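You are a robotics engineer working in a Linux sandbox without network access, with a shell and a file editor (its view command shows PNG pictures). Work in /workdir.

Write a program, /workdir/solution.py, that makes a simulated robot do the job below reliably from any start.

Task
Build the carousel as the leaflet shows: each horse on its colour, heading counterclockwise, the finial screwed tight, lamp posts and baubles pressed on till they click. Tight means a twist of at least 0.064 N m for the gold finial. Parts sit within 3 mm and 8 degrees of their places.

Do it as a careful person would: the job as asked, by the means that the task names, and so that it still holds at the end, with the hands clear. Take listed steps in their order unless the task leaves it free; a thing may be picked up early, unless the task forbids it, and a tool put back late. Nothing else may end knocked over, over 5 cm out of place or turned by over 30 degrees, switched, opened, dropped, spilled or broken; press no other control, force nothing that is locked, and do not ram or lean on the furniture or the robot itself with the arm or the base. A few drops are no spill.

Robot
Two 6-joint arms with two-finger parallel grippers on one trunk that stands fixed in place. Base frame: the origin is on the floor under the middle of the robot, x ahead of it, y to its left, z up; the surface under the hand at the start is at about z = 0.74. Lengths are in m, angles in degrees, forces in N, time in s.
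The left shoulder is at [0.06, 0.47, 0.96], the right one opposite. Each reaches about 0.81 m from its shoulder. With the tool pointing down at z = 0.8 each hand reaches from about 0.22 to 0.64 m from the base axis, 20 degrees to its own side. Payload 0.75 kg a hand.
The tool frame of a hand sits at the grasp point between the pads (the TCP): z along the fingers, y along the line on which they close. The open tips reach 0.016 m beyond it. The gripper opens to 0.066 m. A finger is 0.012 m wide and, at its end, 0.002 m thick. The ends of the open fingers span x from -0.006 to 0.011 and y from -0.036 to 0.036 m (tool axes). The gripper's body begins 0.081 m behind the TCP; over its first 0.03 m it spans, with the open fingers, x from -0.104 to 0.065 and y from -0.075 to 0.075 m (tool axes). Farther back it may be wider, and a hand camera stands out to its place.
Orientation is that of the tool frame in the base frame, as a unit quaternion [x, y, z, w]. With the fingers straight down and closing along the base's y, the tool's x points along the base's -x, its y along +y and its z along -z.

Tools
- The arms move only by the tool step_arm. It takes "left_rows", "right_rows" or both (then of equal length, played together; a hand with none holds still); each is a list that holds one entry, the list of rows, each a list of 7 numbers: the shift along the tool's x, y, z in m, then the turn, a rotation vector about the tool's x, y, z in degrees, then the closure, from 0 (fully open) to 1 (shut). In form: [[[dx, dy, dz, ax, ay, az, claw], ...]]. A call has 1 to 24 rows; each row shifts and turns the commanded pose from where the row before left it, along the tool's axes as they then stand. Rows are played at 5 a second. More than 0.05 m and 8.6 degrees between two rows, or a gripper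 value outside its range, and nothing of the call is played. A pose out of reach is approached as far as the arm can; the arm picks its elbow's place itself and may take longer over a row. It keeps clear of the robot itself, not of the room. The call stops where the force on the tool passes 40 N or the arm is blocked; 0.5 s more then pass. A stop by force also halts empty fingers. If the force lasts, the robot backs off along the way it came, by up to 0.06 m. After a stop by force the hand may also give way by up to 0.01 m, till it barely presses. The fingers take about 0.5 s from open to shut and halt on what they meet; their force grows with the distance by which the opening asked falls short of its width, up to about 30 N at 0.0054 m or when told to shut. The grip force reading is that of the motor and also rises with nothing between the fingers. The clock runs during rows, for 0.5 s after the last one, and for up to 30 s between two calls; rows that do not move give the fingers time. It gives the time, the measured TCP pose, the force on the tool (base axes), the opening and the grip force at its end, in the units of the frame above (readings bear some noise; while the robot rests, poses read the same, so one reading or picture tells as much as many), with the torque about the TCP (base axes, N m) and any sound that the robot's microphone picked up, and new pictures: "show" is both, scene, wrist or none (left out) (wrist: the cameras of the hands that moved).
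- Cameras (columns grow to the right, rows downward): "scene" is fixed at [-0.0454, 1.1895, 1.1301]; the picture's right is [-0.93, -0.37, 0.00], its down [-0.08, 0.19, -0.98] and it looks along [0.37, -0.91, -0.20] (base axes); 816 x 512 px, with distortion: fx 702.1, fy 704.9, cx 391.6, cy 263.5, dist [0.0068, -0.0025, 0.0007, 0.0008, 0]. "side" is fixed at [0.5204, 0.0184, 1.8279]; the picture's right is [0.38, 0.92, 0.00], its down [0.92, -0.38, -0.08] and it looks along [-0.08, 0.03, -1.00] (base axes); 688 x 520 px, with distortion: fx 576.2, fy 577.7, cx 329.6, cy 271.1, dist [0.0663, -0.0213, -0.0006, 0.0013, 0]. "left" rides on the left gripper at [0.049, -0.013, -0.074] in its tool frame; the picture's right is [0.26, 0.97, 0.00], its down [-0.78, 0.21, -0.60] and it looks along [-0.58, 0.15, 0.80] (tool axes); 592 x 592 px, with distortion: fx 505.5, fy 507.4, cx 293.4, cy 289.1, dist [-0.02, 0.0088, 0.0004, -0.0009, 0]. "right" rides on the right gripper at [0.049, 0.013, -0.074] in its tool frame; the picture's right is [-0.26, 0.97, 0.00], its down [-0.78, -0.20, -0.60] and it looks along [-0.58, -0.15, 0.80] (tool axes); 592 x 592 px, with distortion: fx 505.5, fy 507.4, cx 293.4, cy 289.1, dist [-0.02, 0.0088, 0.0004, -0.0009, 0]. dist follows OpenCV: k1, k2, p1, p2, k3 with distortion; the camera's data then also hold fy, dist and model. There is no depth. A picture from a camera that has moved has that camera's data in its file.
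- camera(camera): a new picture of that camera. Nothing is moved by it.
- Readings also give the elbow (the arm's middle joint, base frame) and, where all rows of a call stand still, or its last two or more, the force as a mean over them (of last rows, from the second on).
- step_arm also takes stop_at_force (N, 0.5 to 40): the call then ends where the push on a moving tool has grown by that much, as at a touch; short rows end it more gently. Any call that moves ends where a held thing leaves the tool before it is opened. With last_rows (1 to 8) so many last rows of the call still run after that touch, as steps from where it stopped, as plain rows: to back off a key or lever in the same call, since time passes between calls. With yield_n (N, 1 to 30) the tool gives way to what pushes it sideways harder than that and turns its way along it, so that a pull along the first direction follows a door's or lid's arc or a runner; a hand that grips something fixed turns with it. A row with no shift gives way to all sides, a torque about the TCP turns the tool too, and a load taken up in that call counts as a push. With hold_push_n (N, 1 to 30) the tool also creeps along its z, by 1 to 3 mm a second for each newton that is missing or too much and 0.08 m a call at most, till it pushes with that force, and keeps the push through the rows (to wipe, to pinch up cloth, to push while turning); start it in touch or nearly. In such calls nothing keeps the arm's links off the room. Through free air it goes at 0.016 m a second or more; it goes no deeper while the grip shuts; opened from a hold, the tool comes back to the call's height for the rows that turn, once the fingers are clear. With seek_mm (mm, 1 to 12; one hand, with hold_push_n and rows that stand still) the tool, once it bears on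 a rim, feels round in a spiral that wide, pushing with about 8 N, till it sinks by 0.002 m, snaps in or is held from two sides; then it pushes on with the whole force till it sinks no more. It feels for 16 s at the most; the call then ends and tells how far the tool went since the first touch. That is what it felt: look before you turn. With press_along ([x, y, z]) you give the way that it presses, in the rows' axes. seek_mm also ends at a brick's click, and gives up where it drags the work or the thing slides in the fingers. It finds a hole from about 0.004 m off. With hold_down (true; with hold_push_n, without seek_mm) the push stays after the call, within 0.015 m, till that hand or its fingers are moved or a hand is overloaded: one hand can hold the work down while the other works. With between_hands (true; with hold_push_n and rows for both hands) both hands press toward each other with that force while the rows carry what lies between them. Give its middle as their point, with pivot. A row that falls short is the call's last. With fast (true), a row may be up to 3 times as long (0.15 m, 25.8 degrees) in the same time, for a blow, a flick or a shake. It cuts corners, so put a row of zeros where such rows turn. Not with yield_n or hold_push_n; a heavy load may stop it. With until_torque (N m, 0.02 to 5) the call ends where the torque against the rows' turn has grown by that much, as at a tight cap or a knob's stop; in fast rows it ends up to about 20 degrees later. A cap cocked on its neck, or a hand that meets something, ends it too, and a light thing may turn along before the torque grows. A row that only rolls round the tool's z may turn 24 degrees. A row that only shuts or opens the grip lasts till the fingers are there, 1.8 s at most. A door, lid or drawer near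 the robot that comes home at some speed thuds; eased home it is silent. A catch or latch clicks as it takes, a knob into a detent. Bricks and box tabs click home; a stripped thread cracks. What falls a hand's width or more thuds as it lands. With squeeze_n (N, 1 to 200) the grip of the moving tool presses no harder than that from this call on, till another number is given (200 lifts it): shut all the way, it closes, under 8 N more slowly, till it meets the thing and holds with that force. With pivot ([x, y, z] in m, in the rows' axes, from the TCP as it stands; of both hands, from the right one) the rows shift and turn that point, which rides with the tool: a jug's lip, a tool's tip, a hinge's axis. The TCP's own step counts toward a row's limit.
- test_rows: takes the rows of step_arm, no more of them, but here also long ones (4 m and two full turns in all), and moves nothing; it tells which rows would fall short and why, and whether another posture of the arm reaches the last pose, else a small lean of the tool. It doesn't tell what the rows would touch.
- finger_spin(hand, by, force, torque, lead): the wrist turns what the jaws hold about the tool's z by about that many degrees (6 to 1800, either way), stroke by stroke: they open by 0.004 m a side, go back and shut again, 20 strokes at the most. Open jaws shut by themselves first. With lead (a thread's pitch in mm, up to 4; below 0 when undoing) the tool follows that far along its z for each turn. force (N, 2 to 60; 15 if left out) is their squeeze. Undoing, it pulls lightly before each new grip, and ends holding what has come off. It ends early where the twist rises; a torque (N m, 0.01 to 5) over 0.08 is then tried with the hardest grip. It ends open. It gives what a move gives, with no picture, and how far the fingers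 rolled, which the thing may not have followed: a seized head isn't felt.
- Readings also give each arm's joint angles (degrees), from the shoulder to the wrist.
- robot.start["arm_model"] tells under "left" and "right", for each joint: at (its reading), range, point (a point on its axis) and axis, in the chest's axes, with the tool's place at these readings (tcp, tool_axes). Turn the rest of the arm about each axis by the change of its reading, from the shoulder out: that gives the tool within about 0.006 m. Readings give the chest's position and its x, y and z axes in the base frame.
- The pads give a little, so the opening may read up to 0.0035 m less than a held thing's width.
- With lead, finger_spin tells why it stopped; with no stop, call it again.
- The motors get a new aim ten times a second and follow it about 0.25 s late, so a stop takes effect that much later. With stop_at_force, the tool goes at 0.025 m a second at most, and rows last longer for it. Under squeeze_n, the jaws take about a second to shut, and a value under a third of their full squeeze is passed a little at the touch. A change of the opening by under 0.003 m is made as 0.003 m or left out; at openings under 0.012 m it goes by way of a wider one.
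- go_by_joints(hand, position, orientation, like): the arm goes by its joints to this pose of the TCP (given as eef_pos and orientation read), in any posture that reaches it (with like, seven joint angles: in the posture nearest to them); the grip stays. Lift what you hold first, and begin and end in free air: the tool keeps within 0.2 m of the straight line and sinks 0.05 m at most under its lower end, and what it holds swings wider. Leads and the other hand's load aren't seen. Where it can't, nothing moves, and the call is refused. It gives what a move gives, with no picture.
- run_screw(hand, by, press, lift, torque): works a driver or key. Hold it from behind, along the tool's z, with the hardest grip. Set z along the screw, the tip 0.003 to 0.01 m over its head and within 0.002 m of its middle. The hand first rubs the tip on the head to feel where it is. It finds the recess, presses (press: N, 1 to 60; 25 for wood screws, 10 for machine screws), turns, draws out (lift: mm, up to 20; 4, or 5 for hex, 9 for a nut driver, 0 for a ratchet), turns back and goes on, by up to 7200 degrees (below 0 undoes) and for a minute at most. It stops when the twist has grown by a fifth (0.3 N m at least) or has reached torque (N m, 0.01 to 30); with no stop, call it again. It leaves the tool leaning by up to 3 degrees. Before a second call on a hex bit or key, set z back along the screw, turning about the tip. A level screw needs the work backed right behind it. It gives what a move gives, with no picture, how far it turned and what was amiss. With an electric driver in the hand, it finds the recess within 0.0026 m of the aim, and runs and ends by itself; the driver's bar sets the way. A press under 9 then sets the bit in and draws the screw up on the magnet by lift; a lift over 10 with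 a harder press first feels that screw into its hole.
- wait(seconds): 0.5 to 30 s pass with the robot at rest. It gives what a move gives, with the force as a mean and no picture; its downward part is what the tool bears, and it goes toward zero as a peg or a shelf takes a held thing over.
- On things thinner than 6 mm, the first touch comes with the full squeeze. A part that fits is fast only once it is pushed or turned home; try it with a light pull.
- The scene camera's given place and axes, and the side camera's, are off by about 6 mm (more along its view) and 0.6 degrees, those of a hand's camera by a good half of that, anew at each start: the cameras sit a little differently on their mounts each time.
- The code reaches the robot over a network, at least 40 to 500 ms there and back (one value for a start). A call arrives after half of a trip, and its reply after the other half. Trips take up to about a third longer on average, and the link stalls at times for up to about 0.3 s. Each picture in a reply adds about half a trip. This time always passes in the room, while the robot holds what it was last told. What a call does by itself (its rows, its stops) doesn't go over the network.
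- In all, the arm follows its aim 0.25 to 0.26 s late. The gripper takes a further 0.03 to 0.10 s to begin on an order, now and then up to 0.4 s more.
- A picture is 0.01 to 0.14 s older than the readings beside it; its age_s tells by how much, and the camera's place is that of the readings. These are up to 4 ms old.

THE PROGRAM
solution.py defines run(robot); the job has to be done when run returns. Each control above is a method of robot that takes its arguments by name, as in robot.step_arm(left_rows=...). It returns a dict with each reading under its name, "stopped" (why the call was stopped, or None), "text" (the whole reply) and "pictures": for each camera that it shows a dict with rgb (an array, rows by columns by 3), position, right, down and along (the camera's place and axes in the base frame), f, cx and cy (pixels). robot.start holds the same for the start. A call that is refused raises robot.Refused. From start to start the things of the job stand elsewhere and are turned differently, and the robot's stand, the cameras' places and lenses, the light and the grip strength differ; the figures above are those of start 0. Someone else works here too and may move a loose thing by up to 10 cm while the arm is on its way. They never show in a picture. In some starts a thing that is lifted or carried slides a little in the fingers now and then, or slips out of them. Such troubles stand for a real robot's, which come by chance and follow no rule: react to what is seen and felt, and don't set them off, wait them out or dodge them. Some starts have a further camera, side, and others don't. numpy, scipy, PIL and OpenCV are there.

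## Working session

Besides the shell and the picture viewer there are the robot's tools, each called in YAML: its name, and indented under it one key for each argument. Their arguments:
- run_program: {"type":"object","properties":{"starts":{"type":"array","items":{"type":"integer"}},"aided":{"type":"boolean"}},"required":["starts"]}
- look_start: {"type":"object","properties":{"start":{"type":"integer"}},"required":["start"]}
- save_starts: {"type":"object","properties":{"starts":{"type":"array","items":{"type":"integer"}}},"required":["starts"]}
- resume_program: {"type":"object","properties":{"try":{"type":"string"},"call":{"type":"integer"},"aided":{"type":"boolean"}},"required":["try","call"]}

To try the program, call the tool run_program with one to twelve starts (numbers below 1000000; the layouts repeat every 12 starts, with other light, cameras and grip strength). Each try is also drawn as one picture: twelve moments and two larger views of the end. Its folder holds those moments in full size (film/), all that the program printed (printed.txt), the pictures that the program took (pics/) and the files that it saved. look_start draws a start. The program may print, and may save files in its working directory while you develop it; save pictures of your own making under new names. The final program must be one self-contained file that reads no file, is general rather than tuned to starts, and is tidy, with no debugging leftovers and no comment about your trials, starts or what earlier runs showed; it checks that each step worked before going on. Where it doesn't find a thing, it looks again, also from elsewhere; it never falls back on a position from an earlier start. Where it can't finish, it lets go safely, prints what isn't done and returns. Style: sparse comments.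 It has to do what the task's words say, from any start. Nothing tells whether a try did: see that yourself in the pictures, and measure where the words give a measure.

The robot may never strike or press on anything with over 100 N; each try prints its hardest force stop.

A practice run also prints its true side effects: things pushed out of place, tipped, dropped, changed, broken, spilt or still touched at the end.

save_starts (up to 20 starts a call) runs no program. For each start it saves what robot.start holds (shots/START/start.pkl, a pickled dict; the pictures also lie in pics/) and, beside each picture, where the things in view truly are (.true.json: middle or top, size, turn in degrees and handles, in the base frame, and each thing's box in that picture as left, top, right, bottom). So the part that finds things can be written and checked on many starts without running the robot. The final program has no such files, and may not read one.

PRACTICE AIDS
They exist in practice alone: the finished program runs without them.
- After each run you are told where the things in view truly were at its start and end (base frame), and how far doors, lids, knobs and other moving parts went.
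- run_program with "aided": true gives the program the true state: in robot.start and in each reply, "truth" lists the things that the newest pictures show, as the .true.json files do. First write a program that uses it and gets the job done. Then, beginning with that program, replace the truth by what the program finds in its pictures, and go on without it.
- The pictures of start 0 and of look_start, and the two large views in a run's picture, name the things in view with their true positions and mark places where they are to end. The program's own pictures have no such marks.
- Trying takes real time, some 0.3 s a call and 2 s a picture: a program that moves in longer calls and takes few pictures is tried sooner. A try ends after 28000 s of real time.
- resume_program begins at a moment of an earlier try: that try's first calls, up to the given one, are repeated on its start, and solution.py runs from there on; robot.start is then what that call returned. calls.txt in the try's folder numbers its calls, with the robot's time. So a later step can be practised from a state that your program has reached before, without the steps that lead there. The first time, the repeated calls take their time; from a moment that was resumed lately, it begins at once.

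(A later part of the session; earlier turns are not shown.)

View /workdir/v/side0.png

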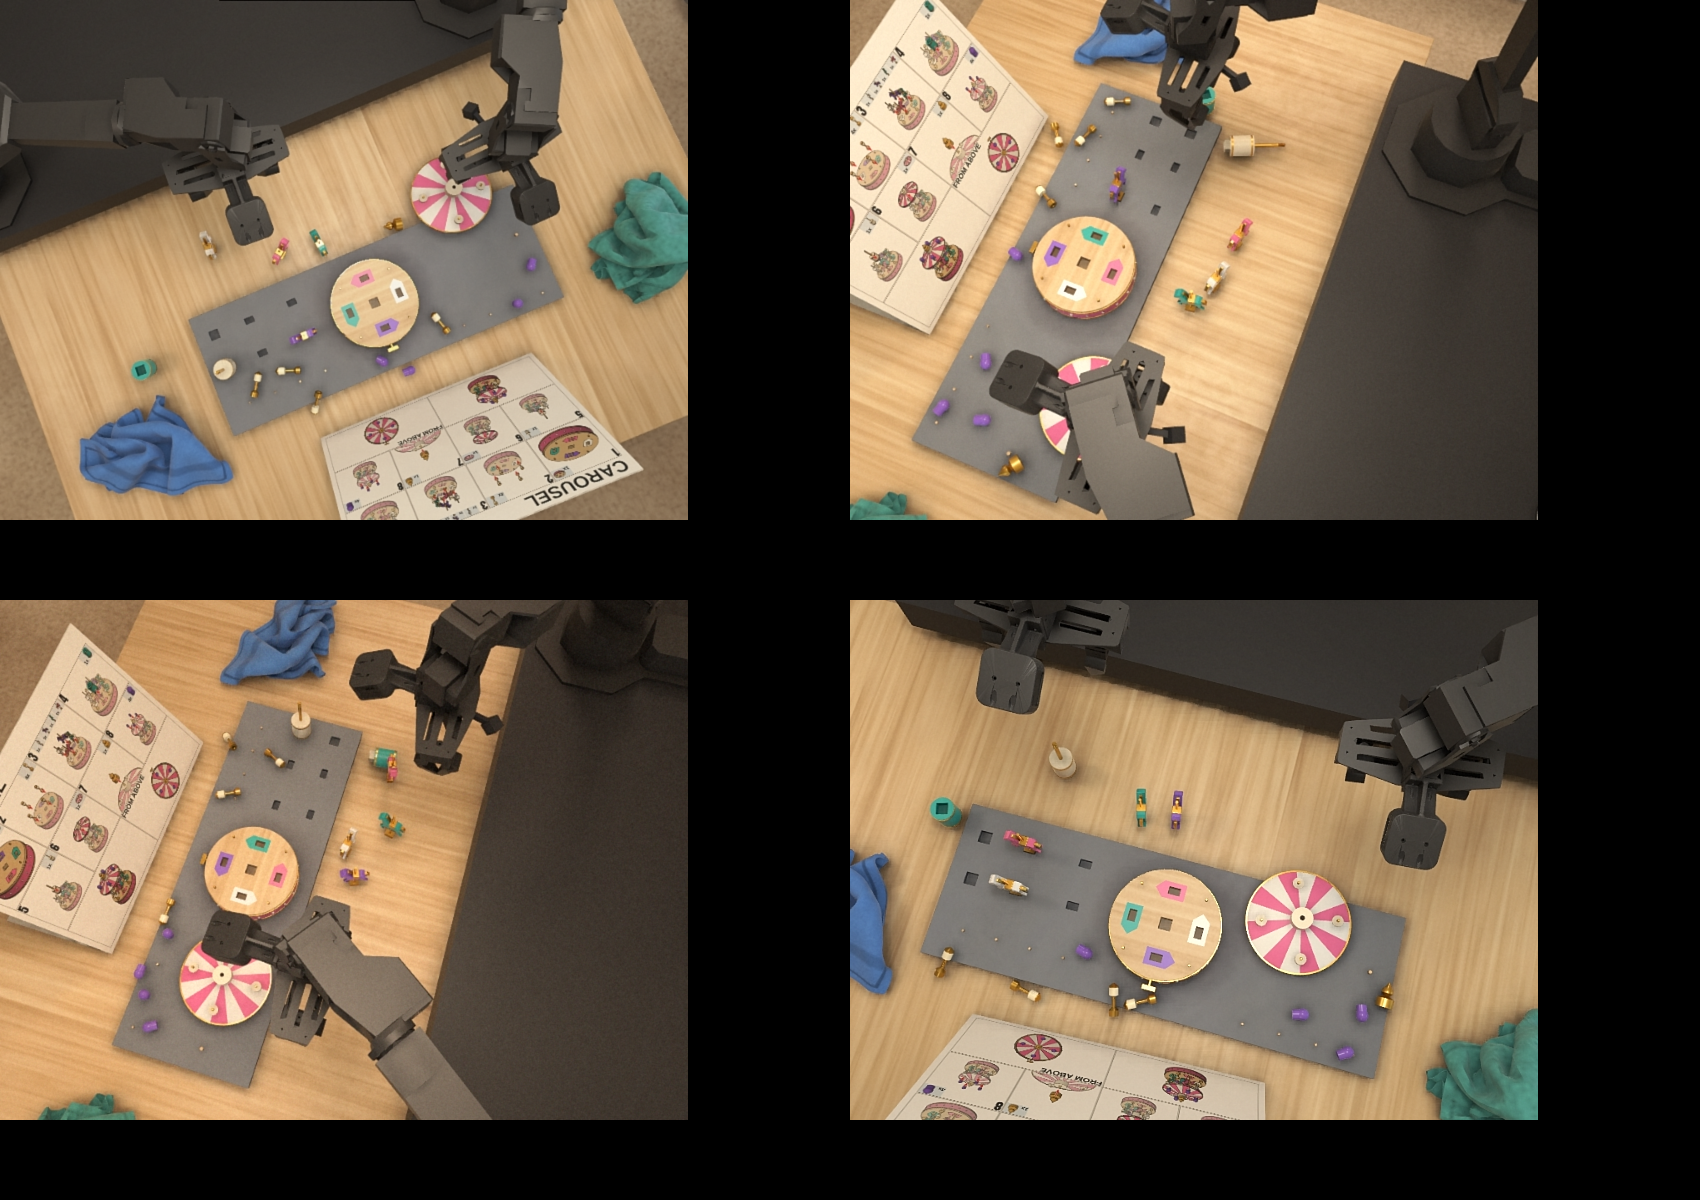

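View /workdir/v/side1.png

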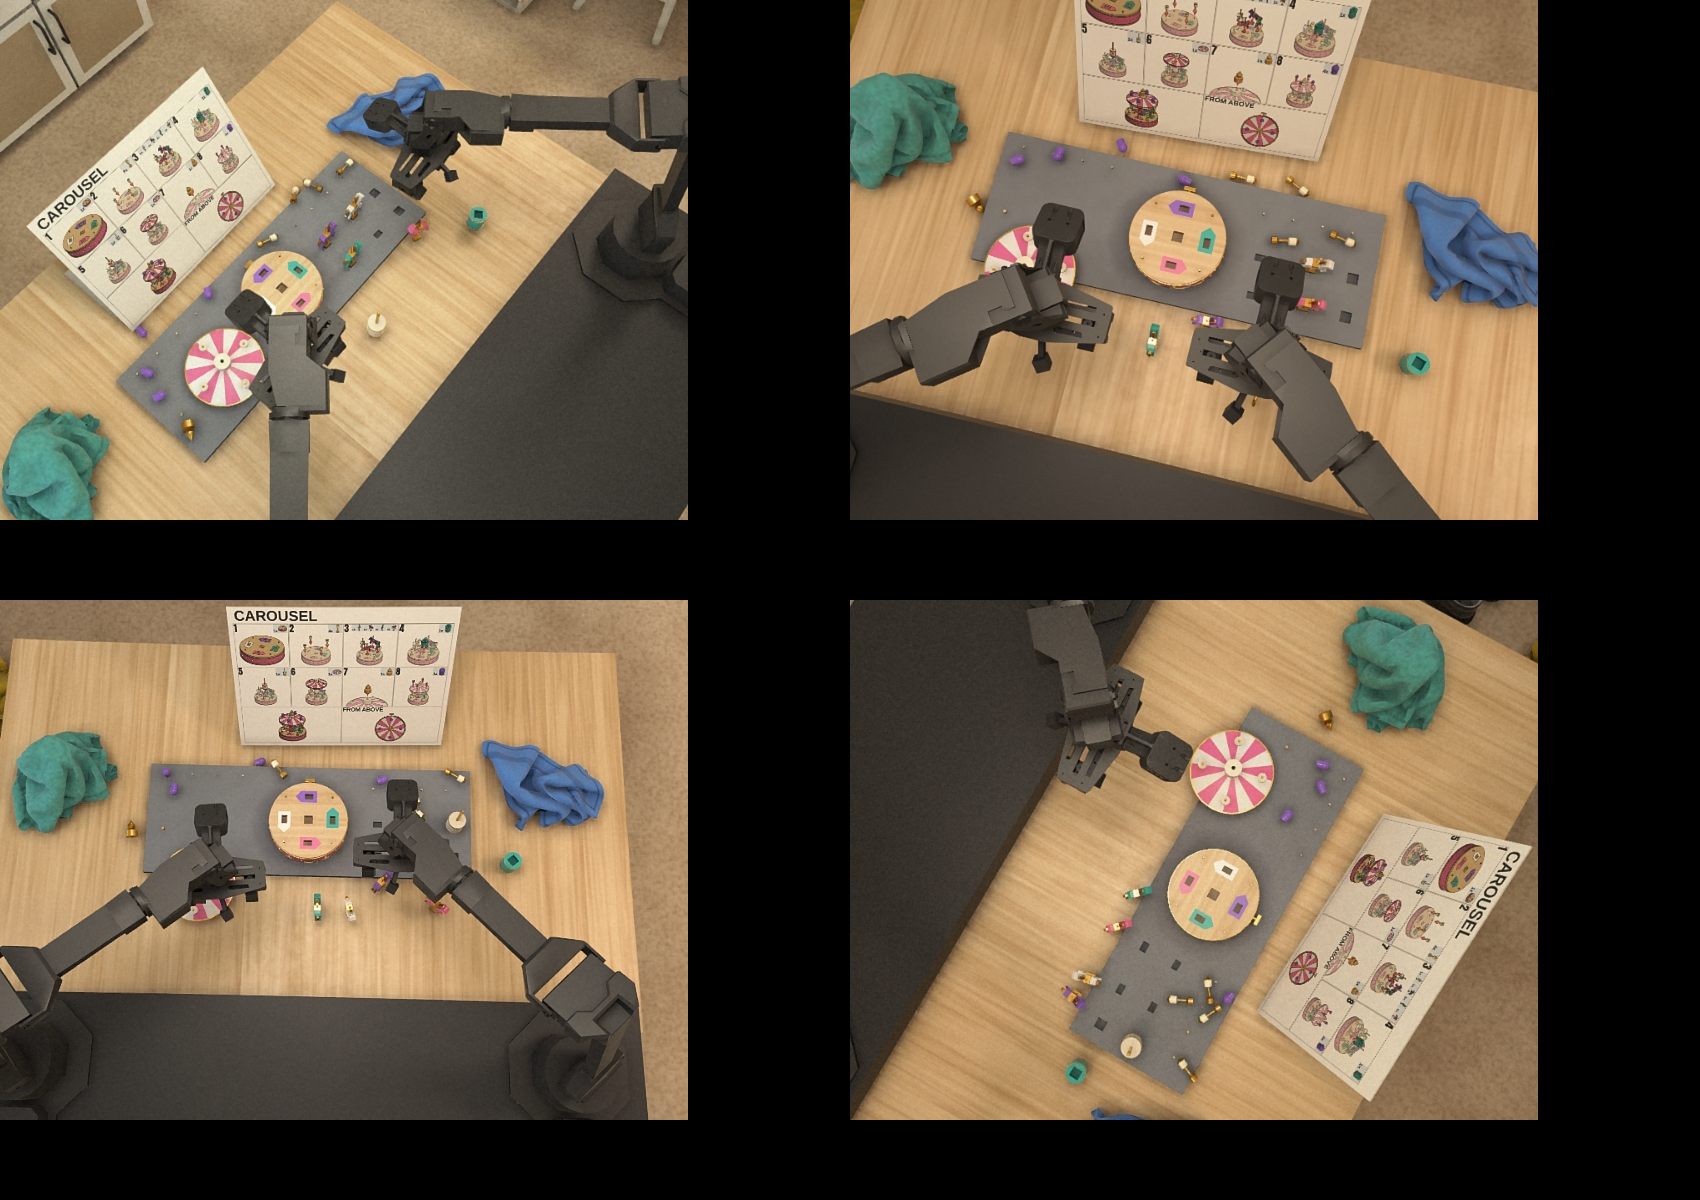

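View /workdir/v/side2.png

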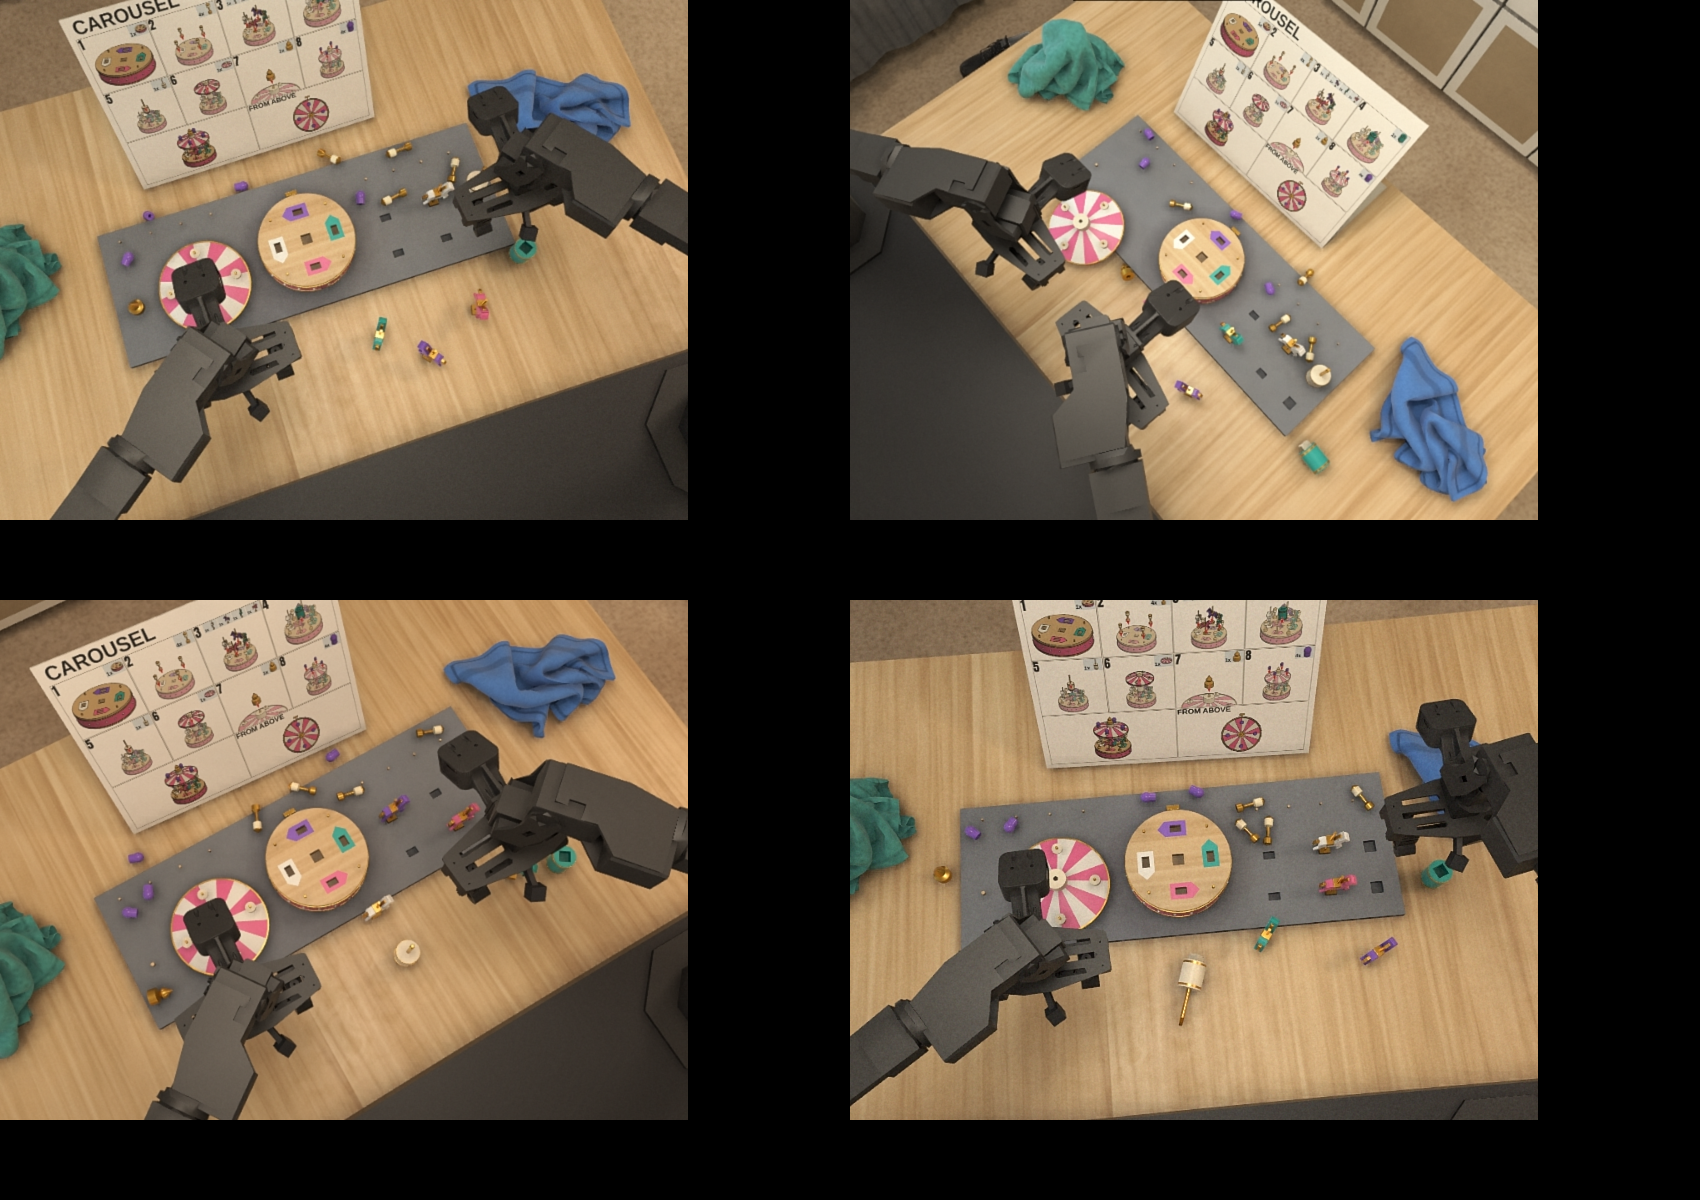

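```bash
cd /workdir; python3 -c "
import json,glob
for i in range(12):
    th={}
    for f in sorted(glob.glob(f'shots/{i}/pics/*.true.json')):
        for t in json.load(open(f))['things']:
            th[(t['name'],tuple(t['centre']))]=t
    print('---',i,len(th))
    for k in sorted(th):
        t=th[k]; print('  %-15s'%t['name'],t['centre'],'yaw',t['yaw'],'tilt',t['tilt'],t['foot_top_z'], {a:b for a,b in t.items() if a not in ('name','centre','yaw','tilt','foot_top_z','box','size')} or '')
"
```

```text
--- 0 16
  gold finial     [0.404, 0.19, 0.752] yaw 78.0 tilt 86 [0.739, 0.766] 
  lamp post       [0.578, -0.155, 0.759] yaw 57.0 tilt 90 [0.751, 0.767] 
  lamp post       [0.578, -0.094, 0.759] yaw -20.0 tilt 90 [0.751, 0.768] 
  lamp post       [0.605, 0.199, 0.759] yaw -74.0 tilt 90 [0.751, 0.767] 
  lamp post       [0.653, -0.068, 0.753] yaw -6.0 tilt 112 [0.737, 0.769] 
  lower column    [0.474, -0.33, 0.765] yaw -93.0 tilt 0 [0.74, 0.79] 
  pink horse      [0.371, -0.019, 0.784] yaw 127.0 tilt 0 [0.74, 0.828] 
  purple bauble   [0.572, 0.396, 0.76] yaw 142.0 tilt 83 [0.75, 0.769] 
  purple bauble   [0.627, 0.343, 0.763] yaw -90.0 tilt 0 [0.752, 0.774] 
  purple bauble   [0.629, 0.073, 0.76] yaw -143.0 tilt 83 [0.75, 0.769] 
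  purple bauble   [0.666, 0.113, 0.748] yaw -91.0 tilt 83 [0.738, 0.757] 
  purple horse    [0.53, -0.045, 0.789] yaw -90.0 tilt 0 [0.745, 0.833] 
  striped canopy  [0.39, 0.314, 0.772] yaw -11.0 tilt 7 [0.739, 0.805] 
  teal horse      [0.383, 0.048, 0.784] yaw -172.0 tilt 0 [0.74, 0.828] 
  upper column    [0.53, -0.195, 0.797] yaw -90.0 tilt 0 [0.745, 0.849] 
  white horse     [0.31, -0.138, 0.784] yaw 173.0 tilt 0 [0.74, 0.828] 
--- 1 16
  gold finial     [0.498, 0.212, 0.764] yaw -125.0 tilt 86 [0.751, 0.778] 
  lamp post       [0.606, -0.402, 0.759] yaw -65.0 tilt 90 [0.751, 0.767] 
  lamp post       [0.629, -0.318, 0.759] yaw -18.0 tilt 90 [0.751, 0.767] 
  lamp post       [0.642, -0.192, 0.759] yaw 58.0 tilt 91 [0.75, 0.767] 
  lamp post       [0.676, -0.306, 0.747] yaw 38.0 tilt 90 [0.737, 0.757] 
  lower column    [0.462, -0.452, 0.765] yaw -54.0 tilt 0 [0.74, 0.79] 
  pink horse      [0.318, -0.239, 0.784] yaw -108.0 tilt 0 [0.74, 0.828] 
  purple bauble   [0.565, 0.167, 0.76] yaw 21.0 tilt 83 [0.75, 0.769] 
  purple bauble   [0.602, 0.09, 0.76] yaw -58.0 tilt 83 [0.75, 0.769] 
  purple bauble   [0.629, 0.172, 0.76] yaw 72.0 tilt 83 [0.75, 0.769] 
  purple bauble   [0.638, -0.081, 0.76] yaw -20.0 tilt 83 [0.75, 0.769] 
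  purple horse    [0.53, -0.245, 0.789] yaw -90.0 tilt 0 [0.745, 0.833] 
  striped canopy  [0.427, 0.092, 0.775] yaw 3.0 tilt 0 [0.752, 0.798] 
  teal horse      [0.355, -0.107, 0.784] yaw 8.0 tilt 0 [0.74, 0.828] 
  upper column    [0.355, -0.412, 0.757] yaw -67.0 tilt 90 [0.737, 0.777] 
  white horse     [0.325, -0.159, 0.784] yaw -109.0 tilt 0 [0.74, 0.828] 
--- 2 16
  gold finial     [0.389, 0.24, 0.752] yaw -166.0 tilt 86 [0.739, 0.766] 
  lamp post       [0.558, -0.124, 0.759] yaw 64.0 tilt 90 [0.751, 0.767] 
  lamp post       [0.62, -0.033, 0.759] yaw -63.0 tilt 90 [0.751, 0.767] 
  lamp post       [0.644, 0.205, 0.759] yaw -1.0 tilt 90 [0.751, 0.767] 
  lamp post       [0.655, -0.138, 0.753] yaw -15.0 tilt 111 [0.737, 0.769] 
  lower column    [0.37, -0.184, 0.757] yaw 96.0 tilt 90 [0.738, 0.776] 
  pink horse      [0.345, -0.15, 0.784] yaw 109.0 tilt 0 [0.74, 0.828] 
  purple bauble   [0.6, 0.386, 0.76] yaw -147.0 tilt 83 [0.75, 0.769] 
  purple bauble   [0.627, 0.239, 0.763] yaw -90.0 tilt 0 [0.752, 0.774] 
  purple bauble   [0.627, 0.343, 0.763] yaw -90.0 tilt 0 [0.752, 0.774] 
  purple bauble   [0.649, 0.311, 0.76] yaw -89.0 tilt 83 [0.75, 0.769] 
  purple horse    [0.358, 0.06, 0.784] yaw 22.0 tilt 0 [0.74, 0.828] 
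  striped canopy  [0.51, 0.28, 0.775] yaw -90.0 tilt 0 [0.752, 0.798] 
  teal horse      [0.322, -0.049, 0.784] yaw -11.0 tilt 0 [0.74, 0.828] 
  upper column    [0.53, -0.195, 0.797] yaw -90.0 tilt 0 [0.745, 0.849] 
  white horse     [0.38, 0.003, 0.784] yaw -103.0 tilt 0 [0.74, 0.828] 
--- 3 16
  gold finial     [0.536, 0.221, 0.764] yaw -2.0 tilt 86 [0.751, 0.778] 
  lamp post       [0.636, -0.108, 0.759] yaw 29.0 tilt 90 [0.751, 0.767] 
  lamp post       [0.642, -0.144, 0.757] yaw 25.0 tilt 76 [0.744, 0.77] 
  lamp post       [0.653, -0.39, 0.755] yaw -14.0 tilt 66 [0.74, 0.771] 
  lamp post       [0.664, -0.267, 0.747] yaw -12.0 tilt 90 [0.737, 0.757] 
  lower column    [0.448, -0.455, 0.765] yaw 107.0 tilt 0 [0.74, 0.79] 
  pink horse      [0.465, -0.33, 0.789] yaw -90.0 tilt 0 [0.745, 0.833] 
  purple bauble   [0.569, 0.195, 0.76] yaw -167.0 tilt 83 [0.75, 0.769] 
  purple bauble   [0.59, -0.201, 0.76] yaw -106.0 tilt 83 [0.75, 0.769] 
  purple bauble   [0.593, 0.114, 0.76] yaw -75.0 tilt 83 [0.75, 0.769] 
  purple bauble   [0.627, 0.184, 0.76] yaw -134.0 tilt 86 [0.749, 0.77] 
  purple horse    [0.357, -0.128, 0.784] yaw -171.0 tilt 0 [0.74, 0.828] 
  striped canopy  [0.468, 0.081, 0.775] yaw 105.0 tilt 0 [0.752, 0.798] 
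  teal horse      [0.367, -0.179, 0.784] yaw -165.0 tilt 0 [0.74, 0.828] 
  upper column    [0.329, -0.313, 0.792] yaw -138.0 tilt 0 [0.74, 0.844] 
  white horse     [0.53, -0.33, 0.789] yaw -90.0 tilt 0 [0.745, 0.833] 
--- 4 16
  gold finial     [0.475, 0.308, 0.764] yaw -32.0 tilt 86 [0.751, 0.778] 
  lamp post       [0.615, -0.302, 0.759] yaw -3.0 tilt 90 [0.751, 0.767] 
  lamp post       [0.625, -0.068, 0.759] yaw -22.0 tilt 90 [0.751, 0.767] 
  lamp post       [0.64, -0.222, 0.759] yaw -74.0 tilt 91 [0.75, 0.767] 
  lamp post       [0.656, -0.185, 0.753] yaw -60.0 tilt 111 [0.738, 0.768] 
  lower column    [0.329, -0.373, 0.765] yaw -146.0 tilt 0 [0.74, 0.79] 
  pink horse      [0.403, -0.268, 0.784] yaw 68.0 tilt 0 [0.74, 0.828] 
  purple bauble   [0.564, 0.297, 0.76] yaw 66.0 tilt 83 [0.75, 0.769] 
  purple bauble   [0.611, 0.281, 0.76] yaw 17.0 tilt 83 [0.75, 0.769] 
  purple bauble   [0.637, 0.094, 0.76] yaw -37.0 tilt 83 [0.75, 0.769] 
  purple bauble   [0.682, 0.232, 0.748] yaw 82.0 tilt 86 [0.737, 0.758] 
  purple horse    [0.53, -0.145, 0.789] yaw -90.0 tilt 0 [0.745, 0.833] 
  striped canopy  [0.51, 0.18, 0.775] yaw -90.0 tilt 0 [0.752, 0.798] 
  teal horse      [0.465, -0.145, 0.789] yaw -90.0 tilt 0 [0.745, 0.833] 
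  upper column    [0.341, -0.063, 0.792] yaw 151.0 tilt 0 [0.74, 0.844] 
  white horse     [0.53, -0.23, 0.789] yaw -90.0 tilt 0 [0.745, 0.833] 
--- 5 16
  gold finial     [0.511, 0.344, 0.749] yaw -162.0 tilt 108 [0.731, 0.768] 
  lamp post       [0.566, -0.174, 0.759] yaw 9.0 tilt 90 [0.751, 0.767] 
  lamp post       [0.59, -0.267, 0.759] yaw -14.0 tilt 90 [0.752, 0.766] 
  lamp post       [0.662, -0.084, 0.747] yaw 0.0 tilt 90 [0.739, 0.755] 
  lamp post       [0.667, -0.178, 0.747] yaw -28.0 tilt 90 [0.739, 0.755] 
  lower column    [0.414, -0.408, 0.765] yaw 160.0 tilt 0 [0.74, 0.79] 
  pink horse      [0.465, -0.23, 0.789] yaw -90.0 tilt 0 [0.745, 0.833] 
  purple bauble   [0.601, 0.297, 0.76] yaw 120.0 tilt 83 [0.75, 0.769] 
  purple bauble   [0.626, 0.233, 0.76] yaw -10.0 tilt 83 [0.75, 0.769] 
  purple bauble   [0.631, 0.013, 0.76] yaw -102.0 tilt 83 [0.75, 0.769] 
  purple bauble   [0.671, 0.133, 0.748] yaw 112.0 tilt 86 [0.737, 0.758] 
  purple horse    [0.402, -0.081, 0.784] yaw -87.0 tilt 0 [0.74, 0.828] 
  striped canopy  [0.422, 0.226, 0.775] yaw 16.0 tilt 0 [0.752, 0.798] 
  teal horse      [0.357, 0.0, 0.784] yaw 0.0 tilt 0 [0.74, 0.828] 
  upper column    [0.342, -0.184, 0.757] yaw 81.0 tilt 90 [0.735, 0.779] 
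  white horse     [0.53, -0.23, 0.789] yaw -90.0 tilt 0 [0.745, 0.833] 
--- 6 16
  gold finial     [0.509, 0.359, 0.752] yaw -173.0 tilt 86 [0.739, 0.766] 
  lamp post       [0.559, -0.217, 0.759] yaw -43.0 tilt 90 [0.752, 0.766] 
  lamp post       [0.592, -0.216, 0.759] yaw -76.0 tilt 90 [0.751, 0.767] 
  lamp post       [0.635, -0.3, 0.759] yaw -29.0 tilt 90 [0.751, 0.767] 
  lamp post       [0.644, 0.066, 0.759] yaw -47.0 tilt 91 [0.75, 0.767] 
  lower column    [0.451, -0.403, 0.765] yaw 129.0 tilt 0 [0.74, 0.79] 
  pink horse      [0.357, -0.256, 0.784] yaw -129.0 tilt 0 [0.74, 0.828] 
  purple bauble   [0.591, 0.278, 0.76] yaw -4.0 tilt 83 [0.75, 0.769] 
  purple bauble   [0.623, -0.149, 0.76] yaw 114.0 tilt 83 [0.75, 0.769] 
  purple bauble   [0.627, 0.295, 0.763] yaw -90.0 tilt 0 [0.752, 0.774] 
  purple bauble   [0.662, 0.105, 0.748] yaw 35.0 tilt 86 [0.737, 0.758] 
  purple horse    [0.405, -0.149, 0.784] yaw -46.0 tilt 0 [0.74, 0.828] 
  striped canopy  [0.396, 0.218, 0.772] yaw -94.0 tilt 7 [0.74, 0.805] 
  teal horse      [0.353, -0.022, 0.784] yaw 3.0 tilt 0 [0.74, 0.828] 
  upper column    [0.53, -0.295, 0.797] yaw -90.0 tilt 0 [0.745, 0.849] 
  white horse     [0.343, -0.086, 0.784] yaw -165.0 tilt 0 [0.74, 0.828] 
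--- 7 16
  gold finial     [0.552, 0.473, 0.749] yaw 177.0 tilt 108 [0.731, 0.768] 
  lamp post       [0.565, -0.089, 0.759] yaw -65.0 tilt 90 [0.752, 0.767] 
  lamp post       [0.601, -0.048, 0.759] yaw -144.0 tilt 90 [0.749, 0.769] 
  lamp post       [0.622, -0.085, 0.759] yaw -26.0 tilt 90 [0.751, 0.767] 
  lamp post       [0.634, -0.186, 0.759] yaw 68.0 tilt 90 [0.751, 0.767] 
  lower column    [0.47, -0.279, 0.765] yaw 88.0 tilt 0 [0.74, 0.79] 
  pink horse      [0.411, -0.026, 0.784] yaw 45.0 tilt 0 [0.74, 0.828] 
  purple bauble   [0.571, 0.288, 0.76] yaw -107.0 tilt 83 [0.75, 0.769] 
  purple bauble   [0.583, 0.398, 0.76] yaw -165.0 tilt 83 [0.75, 0.769] 
  purple bauble   [0.598, 0.362, 0.76] yaw -37.0 tilt 83 [0.75, 0.769] 
  purple bauble   [0.637, -0.044, 0.76] yaw 77.0 tilt 83 [0.75, 0.769] 
  purple horse    [0.406, -0.172, 0.784] yaw -7.0 tilt 0 [0.74, 0.828] 
  striped canopy  [0.447, 0.307, 0.775] yaw 107.0 tilt 0 [0.752, 0.798] 
  teal horse      [0.412, 0.04, 0.784] yaw 43.0 tilt 0 [0.74, 0.828] 
  upper column    [0.53, -0.195, 0.797] yaw -90.0 tilt 0 [0.745, 0.849] 
  white horse     [0.403, -0.133, 0.784] yaw -170.0 tilt 0 [0.74, 0.828] 
--- 8 16
  gold finial     [0.51, 0.295, 0.769] yaw -90.0 tilt 0 [0.752, 0.787] 
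  lamp post       [0.557, -0.162, 0.759] yaw 9.0 tilt 90 [0.751, 0.767] 
  lamp post       [0.573, -0.277, 0.759] yaw 59.0 tilt 90 [0.752, 0.766] 
  lamp post       [0.635, -0.199, 0.759] yaw 4.0 tilt 90 [0.751, 0.767] 
  lamp post       [0.663, -0.085, 0.753] yaw 29.0 tilt 72 [0.739, 0.768] 
  lower column    [0.401, -0.328, 0.765] yaw 119.0 tilt 0 [0.74, 0.79] 
  pink horse      [0.333, -0.226, 0.784] yaw 164.0 tilt 0 [0.74, 0.828] 
  purple bauble   [0.575, -0.11, 0.76] yaw 162.0 tilt 83 [0.75, 0.769] 
  purple bauble   [0.593, 0.289, 0.76] yaw 138.0 tilt 83 [0.75, 0.769] 
  purple bauble   [0.659, 0.24, 0.751] yaw 18.0 tilt 141 [0.736, 0.765] 
  purple bauble   [0.662, 0.075, 0.748] yaw 81.0 tilt 83 [0.738, 0.757] 
  purple horse    [0.292, -0.125, 0.784] yaw 37.0 tilt 0 [0.74, 0.828] 
  striped canopy  [0.51, 0.18, 0.775] yaw -90.0 tilt 0 [0.752, 0.798] 
  teal horse      [0.346, -0.063, 0.784] yaw -31.0 tilt 0 [0.74, 0.828] 
  upper column    [0.53, -0.295, 0.797] yaw -90.0 tilt 0 [0.745, 0.849] 
  white horse     [0.53, -0.23, 0.789] yaw -90.0 tilt 0 [0.745, 0.833] 
--- 9 16
  gold finial     [0.41, 0.088, 0.749] yaw 105.0 tilt 109 [0.73, 0.769] 
  lamp post       [0.555, -0.183, 0.759] yaw 83.0 tilt 90 [0.751, 0.767] 
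  lamp post       [0.558, -0.255, 0.759] yaw -55.0 tilt 90 [0.751, 0.767] 
  lamp post       [0.577, 0.113, 0.759] yaw 35.0 tilt 90 [0.751, 0.767] 
  lamp post       [0.651, -0.153, 0.755] yaw 6.0 tilt 66 [0.74, 0.771] 
  lower column    [0.431, -0.381, 0.757] yaw -5.0 tilt 90 [0.738, 0.776] 
  pink horse      [0.386, -0.015, 0.784] yaw 70.0 tilt 0 [0.74, 0.828] 
  purple bauble   [0.584, 0.232, 0.76] yaw -172.0 tilt 83 [0.75, 0.769] 
  purple bauble   [0.585, -0.125, 0.76] yaw 156.0 tilt 86 [0.749, 0.77] 
  purple bauble   [0.634, 0.276, 0.76] yaw -100.0 tilt 83 [0.75, 0.769] 
  purple bauble   [0.642, 0.027, 0.76] yaw -60.0 tilt 83 [0.75, 0.769] 
  purple horse    [0.342, -0.16, 0.784] yaw 114.0 tilt 0 [0.74, 0.828] 
  striped canopy  [0.406, 0.203, 0.773] yaw 93.0 tilt 8 [0.739, 0.807] 
  teal horse      [0.465, -0.145, 0.789] yaw -90.0 tilt 0 [0.745, 0.833] 
  upper column    [0.53, -0.295, 0.797] yaw -90.0 tilt 0 [0.745, 0.849] 
  white horse     [0.53, -0.23, 0.789] yaw -90.0 tilt 0 [0.745, 0.833] 
--- 10 16
  gold finial     [0.462, 0.202, 0.764] yaw 78.0 tilt 86 [0.751, 0.778] 
  lamp post       [0.597, -0.205, 0.759] yaw -11.0 tilt 90 [0.751, 0.767] 
  lamp post       [0.625, -0.373, 0.759] yaw -20.0 tilt 90 [0.751, 0.768] 
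  lamp post       [0.635, -0.051, 0.759] yaw 67.0 tilt 90 [0.751, 0.767] 
  lamp post       [0.645, -0.139, 0.759] yaw -38.0 tilt 91 [0.75, 0.767] 
  lower column    [0.335, -0.426, 0.765] yaw 145.0 tilt 0 [0.74, 0.79] 
  pink horse      [0.465, -0.33, 0.789] yaw -90.0 tilt 0 [0.745, 0.833] 
  purple bauble   [0.598, 0.19, 0.76] yaw -122.0 tilt 83 [0.75, 0.769] 
  purple bauble   [0.612, 0.152, 0.76] yaw -23.0 tilt 83 [0.75, 0.769] 
  purple bauble   [0.674, -0.213, 0.748] yaw 178.0 tilt 86 [0.737, 0.758] 
  purple bauble   [0.677, 0.144, 0.748] yaw -25.0 tilt 84 [0.735, 0.76] 
  purple horse    [0.53, -0.245, 0.789] yaw -90.0 tilt 0 [0.745, 0.833] 
  striped canopy  [0.51, 0.08, 0.775] yaw -90.0 tilt 0 [0.752, 0.798] 
  teal horse      [0.353, -0.358, 0.784] yaw -132.0 tilt 0 [0.74, 0.828] 
  upper column    [0.33, -0.144, 0.792] yaw -158.0 tilt 0 [0.74, 0.844] 
  white horse     [0.409, -0.142, 0.784] yaw -89.0 tilt 0 [0.74, 0.828] 
--- 11 16
  gold finial     [0.547, 0.258, 0.757] yaw 91.0 tilt 0 [0.74, 0.775] 
  lamp post       [0.569, -0.243, 0.759] yaw 79.0 tilt 90 [0.751, 0.767] 
  lamp post       [0.571, -0.21, 0.759] yaw -52.0 tilt 90 [0.751, 0.767] 
  lamp post       [0.608, -0.394, 0.759] yaw -60.0 tilt 90 [0.751, 0.767] 
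  lamp post       [0.612, -0.221, 0.759] yaw 12.0 tilt 90 [0.751, 0.767] 
  lower column    [0.472, -0.478, 0.765] yaw -68.0 tilt 0 [0.74, 0.79] 
  pink horse      [0.465, -0.33, 0.789] yaw -90.0 tilt 0 [0.745, 0.833] 
  purple bauble   [0.606, 0.209, 0.76] yaw -130.0 tilt 83 [0.75, 0.769] 
  purple bauble   [0.612, 0.151, 0.76] yaw -35.0 tilt 83 [0.75, 0.769] 
  purple bauble   [0.639, -0.063, 0.76] yaw -92.0 tilt 83 [0.75, 0.769] 
  purple bauble   [0.641, -0.14, 0.76] yaw 56.0 tilt 83 [0.75, 0.769] 
  purple horse    [0.365, -0.373, 0.784] yaw -63.0 tilt 0 [0.74, 0.828] 
  striped canopy  [0.51, 0.08, 0.775] yaw -90.0 tilt 0 [0.752, 0.798] 
  teal horse      [0.405, -0.218, 0.784] yaw -37.0 tilt 0 [0.74, 0.828] 
  upper column    [0.338, -0.098, 0.757] yaw -109.0 tilt 90 [0.733, 0.78] 
  white horse     [0.53, -0.33, 0.789] yaw -90.0 tilt 0 [0.745, 0.833] 
```

View /workdir/v/scene0.png

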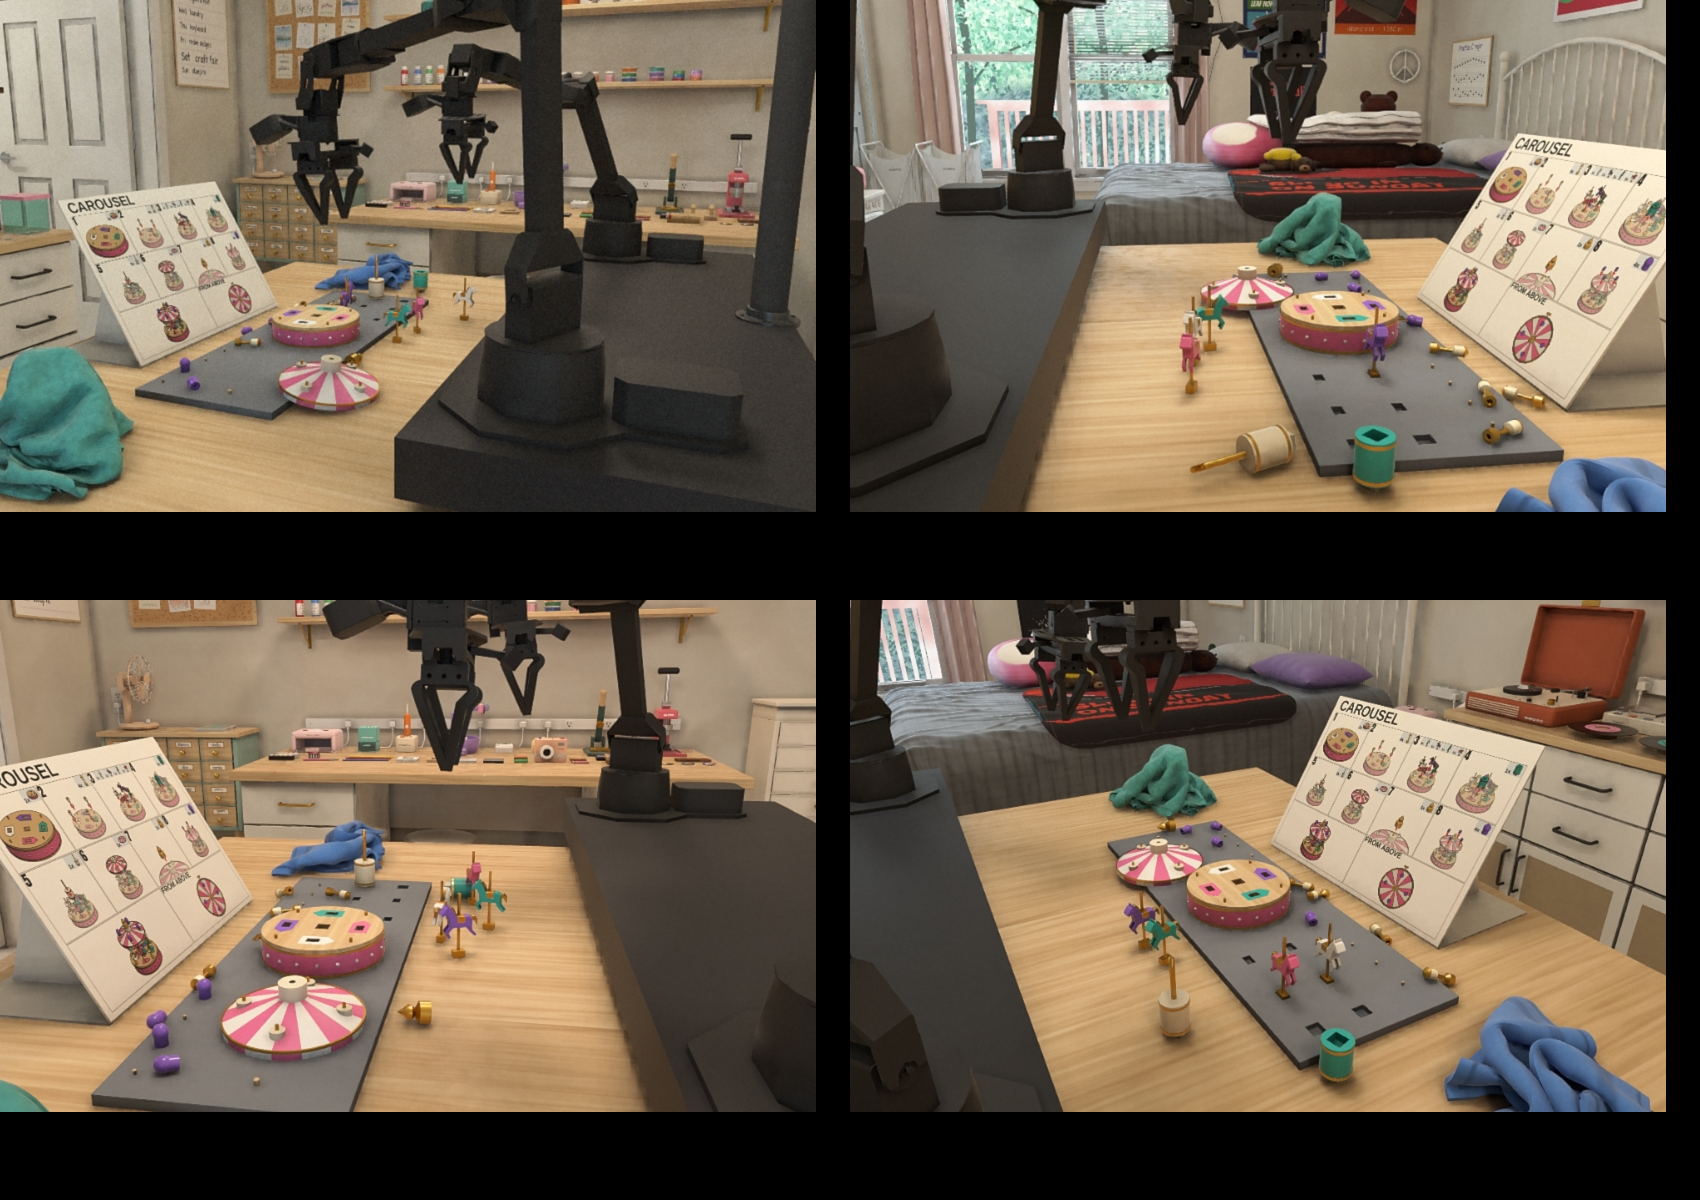

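save_starts:
  starts: [12,13,14,15,16,17,18,19,20,21,22,23,100,1001,20002,300003,54321,777777,999,4242]

```text
shots/12: start.pkl, pics/000_scene.true.json, pics/000_right.true.json, pics/000_left.true.json, pics/000_side.true.json
shots/13: start.pkl, pics/000_scene.true.json, pics/000_right.true.json, pics/000_left.true.json, pics/000_side.true.json
shots/14: start.pkl, pics/000_scene.true.json, pics/000_right.true.json, pics/000_left.true.json, pics/000_side.true.json
shots/15: start.pkl, pics/000_scene.true.json, pics/000_right.true.json, pics/000_left.true.json, pics/000_side.true.json
shots/16: start.pkl, pics/000_scene.true.json, pics/000_right.true.json, pics/000_left.true.json, pics/000_side.true.json
shots/17: start.pkl, pics/000_scene.true.json, pics/000_right.true.json, pics/000_left.true.json, pics/000_side.true.json
shots/18: start.pkl, pics/000_scene.true.json, pics/000_right.true.json, pics/000_left.true.json, pics/000_side.true.json
shots/19: start.pkl, pics/000_scene.true.json, pics/000_right.true.json, pics/000_left.true.json, pics/000_side.true.json
shots/20: start.pkl, pics/000_scene.true.json, pics/000_right.true.json, pics/000_left.true.json, pics/000_side.true.json
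shots/21: start.pkl, pics/000_scene.true.json, pics/000_right.true.json, pics/000_left.true.json, pics/000_side.true.json
shots/22: start.pkl, pics/000_scene.true.json, pics/000_right.true.json, pics/000_left.true.json, pics/000_side.true.json
shots/23: start.pkl, pics/000_scene.true.json, pics/000_right.true.json, pics/000_left.true.json, pics/000_side.true.json
shots/100: start.pkl, pics/000_scene.true.json, pics/000_right.true.json, pics/000_left.true.json, pics/000_side.true.json
shots/1001: start.pkl, pics/000_scene.true.json, pics/000_right.true.json, pics/000_left.true.json, pics/000_side.true.json
shots/20002: start.pkl, pics/000_scene.true.json, pics/000_right.true.json, pics/000_left.true.json, pics/000_side.true.json
shots/300003: start.pkl, pics/000_scene.true.json, pics/000_right.true.json, pics/000_left.true.json, pics/000_side.true.json
shots/54321: start.pkl, pics/000_scene.true.json, pics/000_right.true.json, pics/000_left.true.json, pics/000_side.true.json
shots/777777: start.pkl, pics/000_scene.true.json, pics/000_right.true.json, pics/000_left.true.json, pics/000_side.true.json
shots/999: start.pkl, pics/000_scene.true.json, pics/000_right.true.json, pics/000_left.true.json, pics/000_side.true.json
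shots/4242: start.pkl, pics/000_scene.true.json, pics/000_right.true.json, pics/000_left.true.json, pics/000_side.true.json
```

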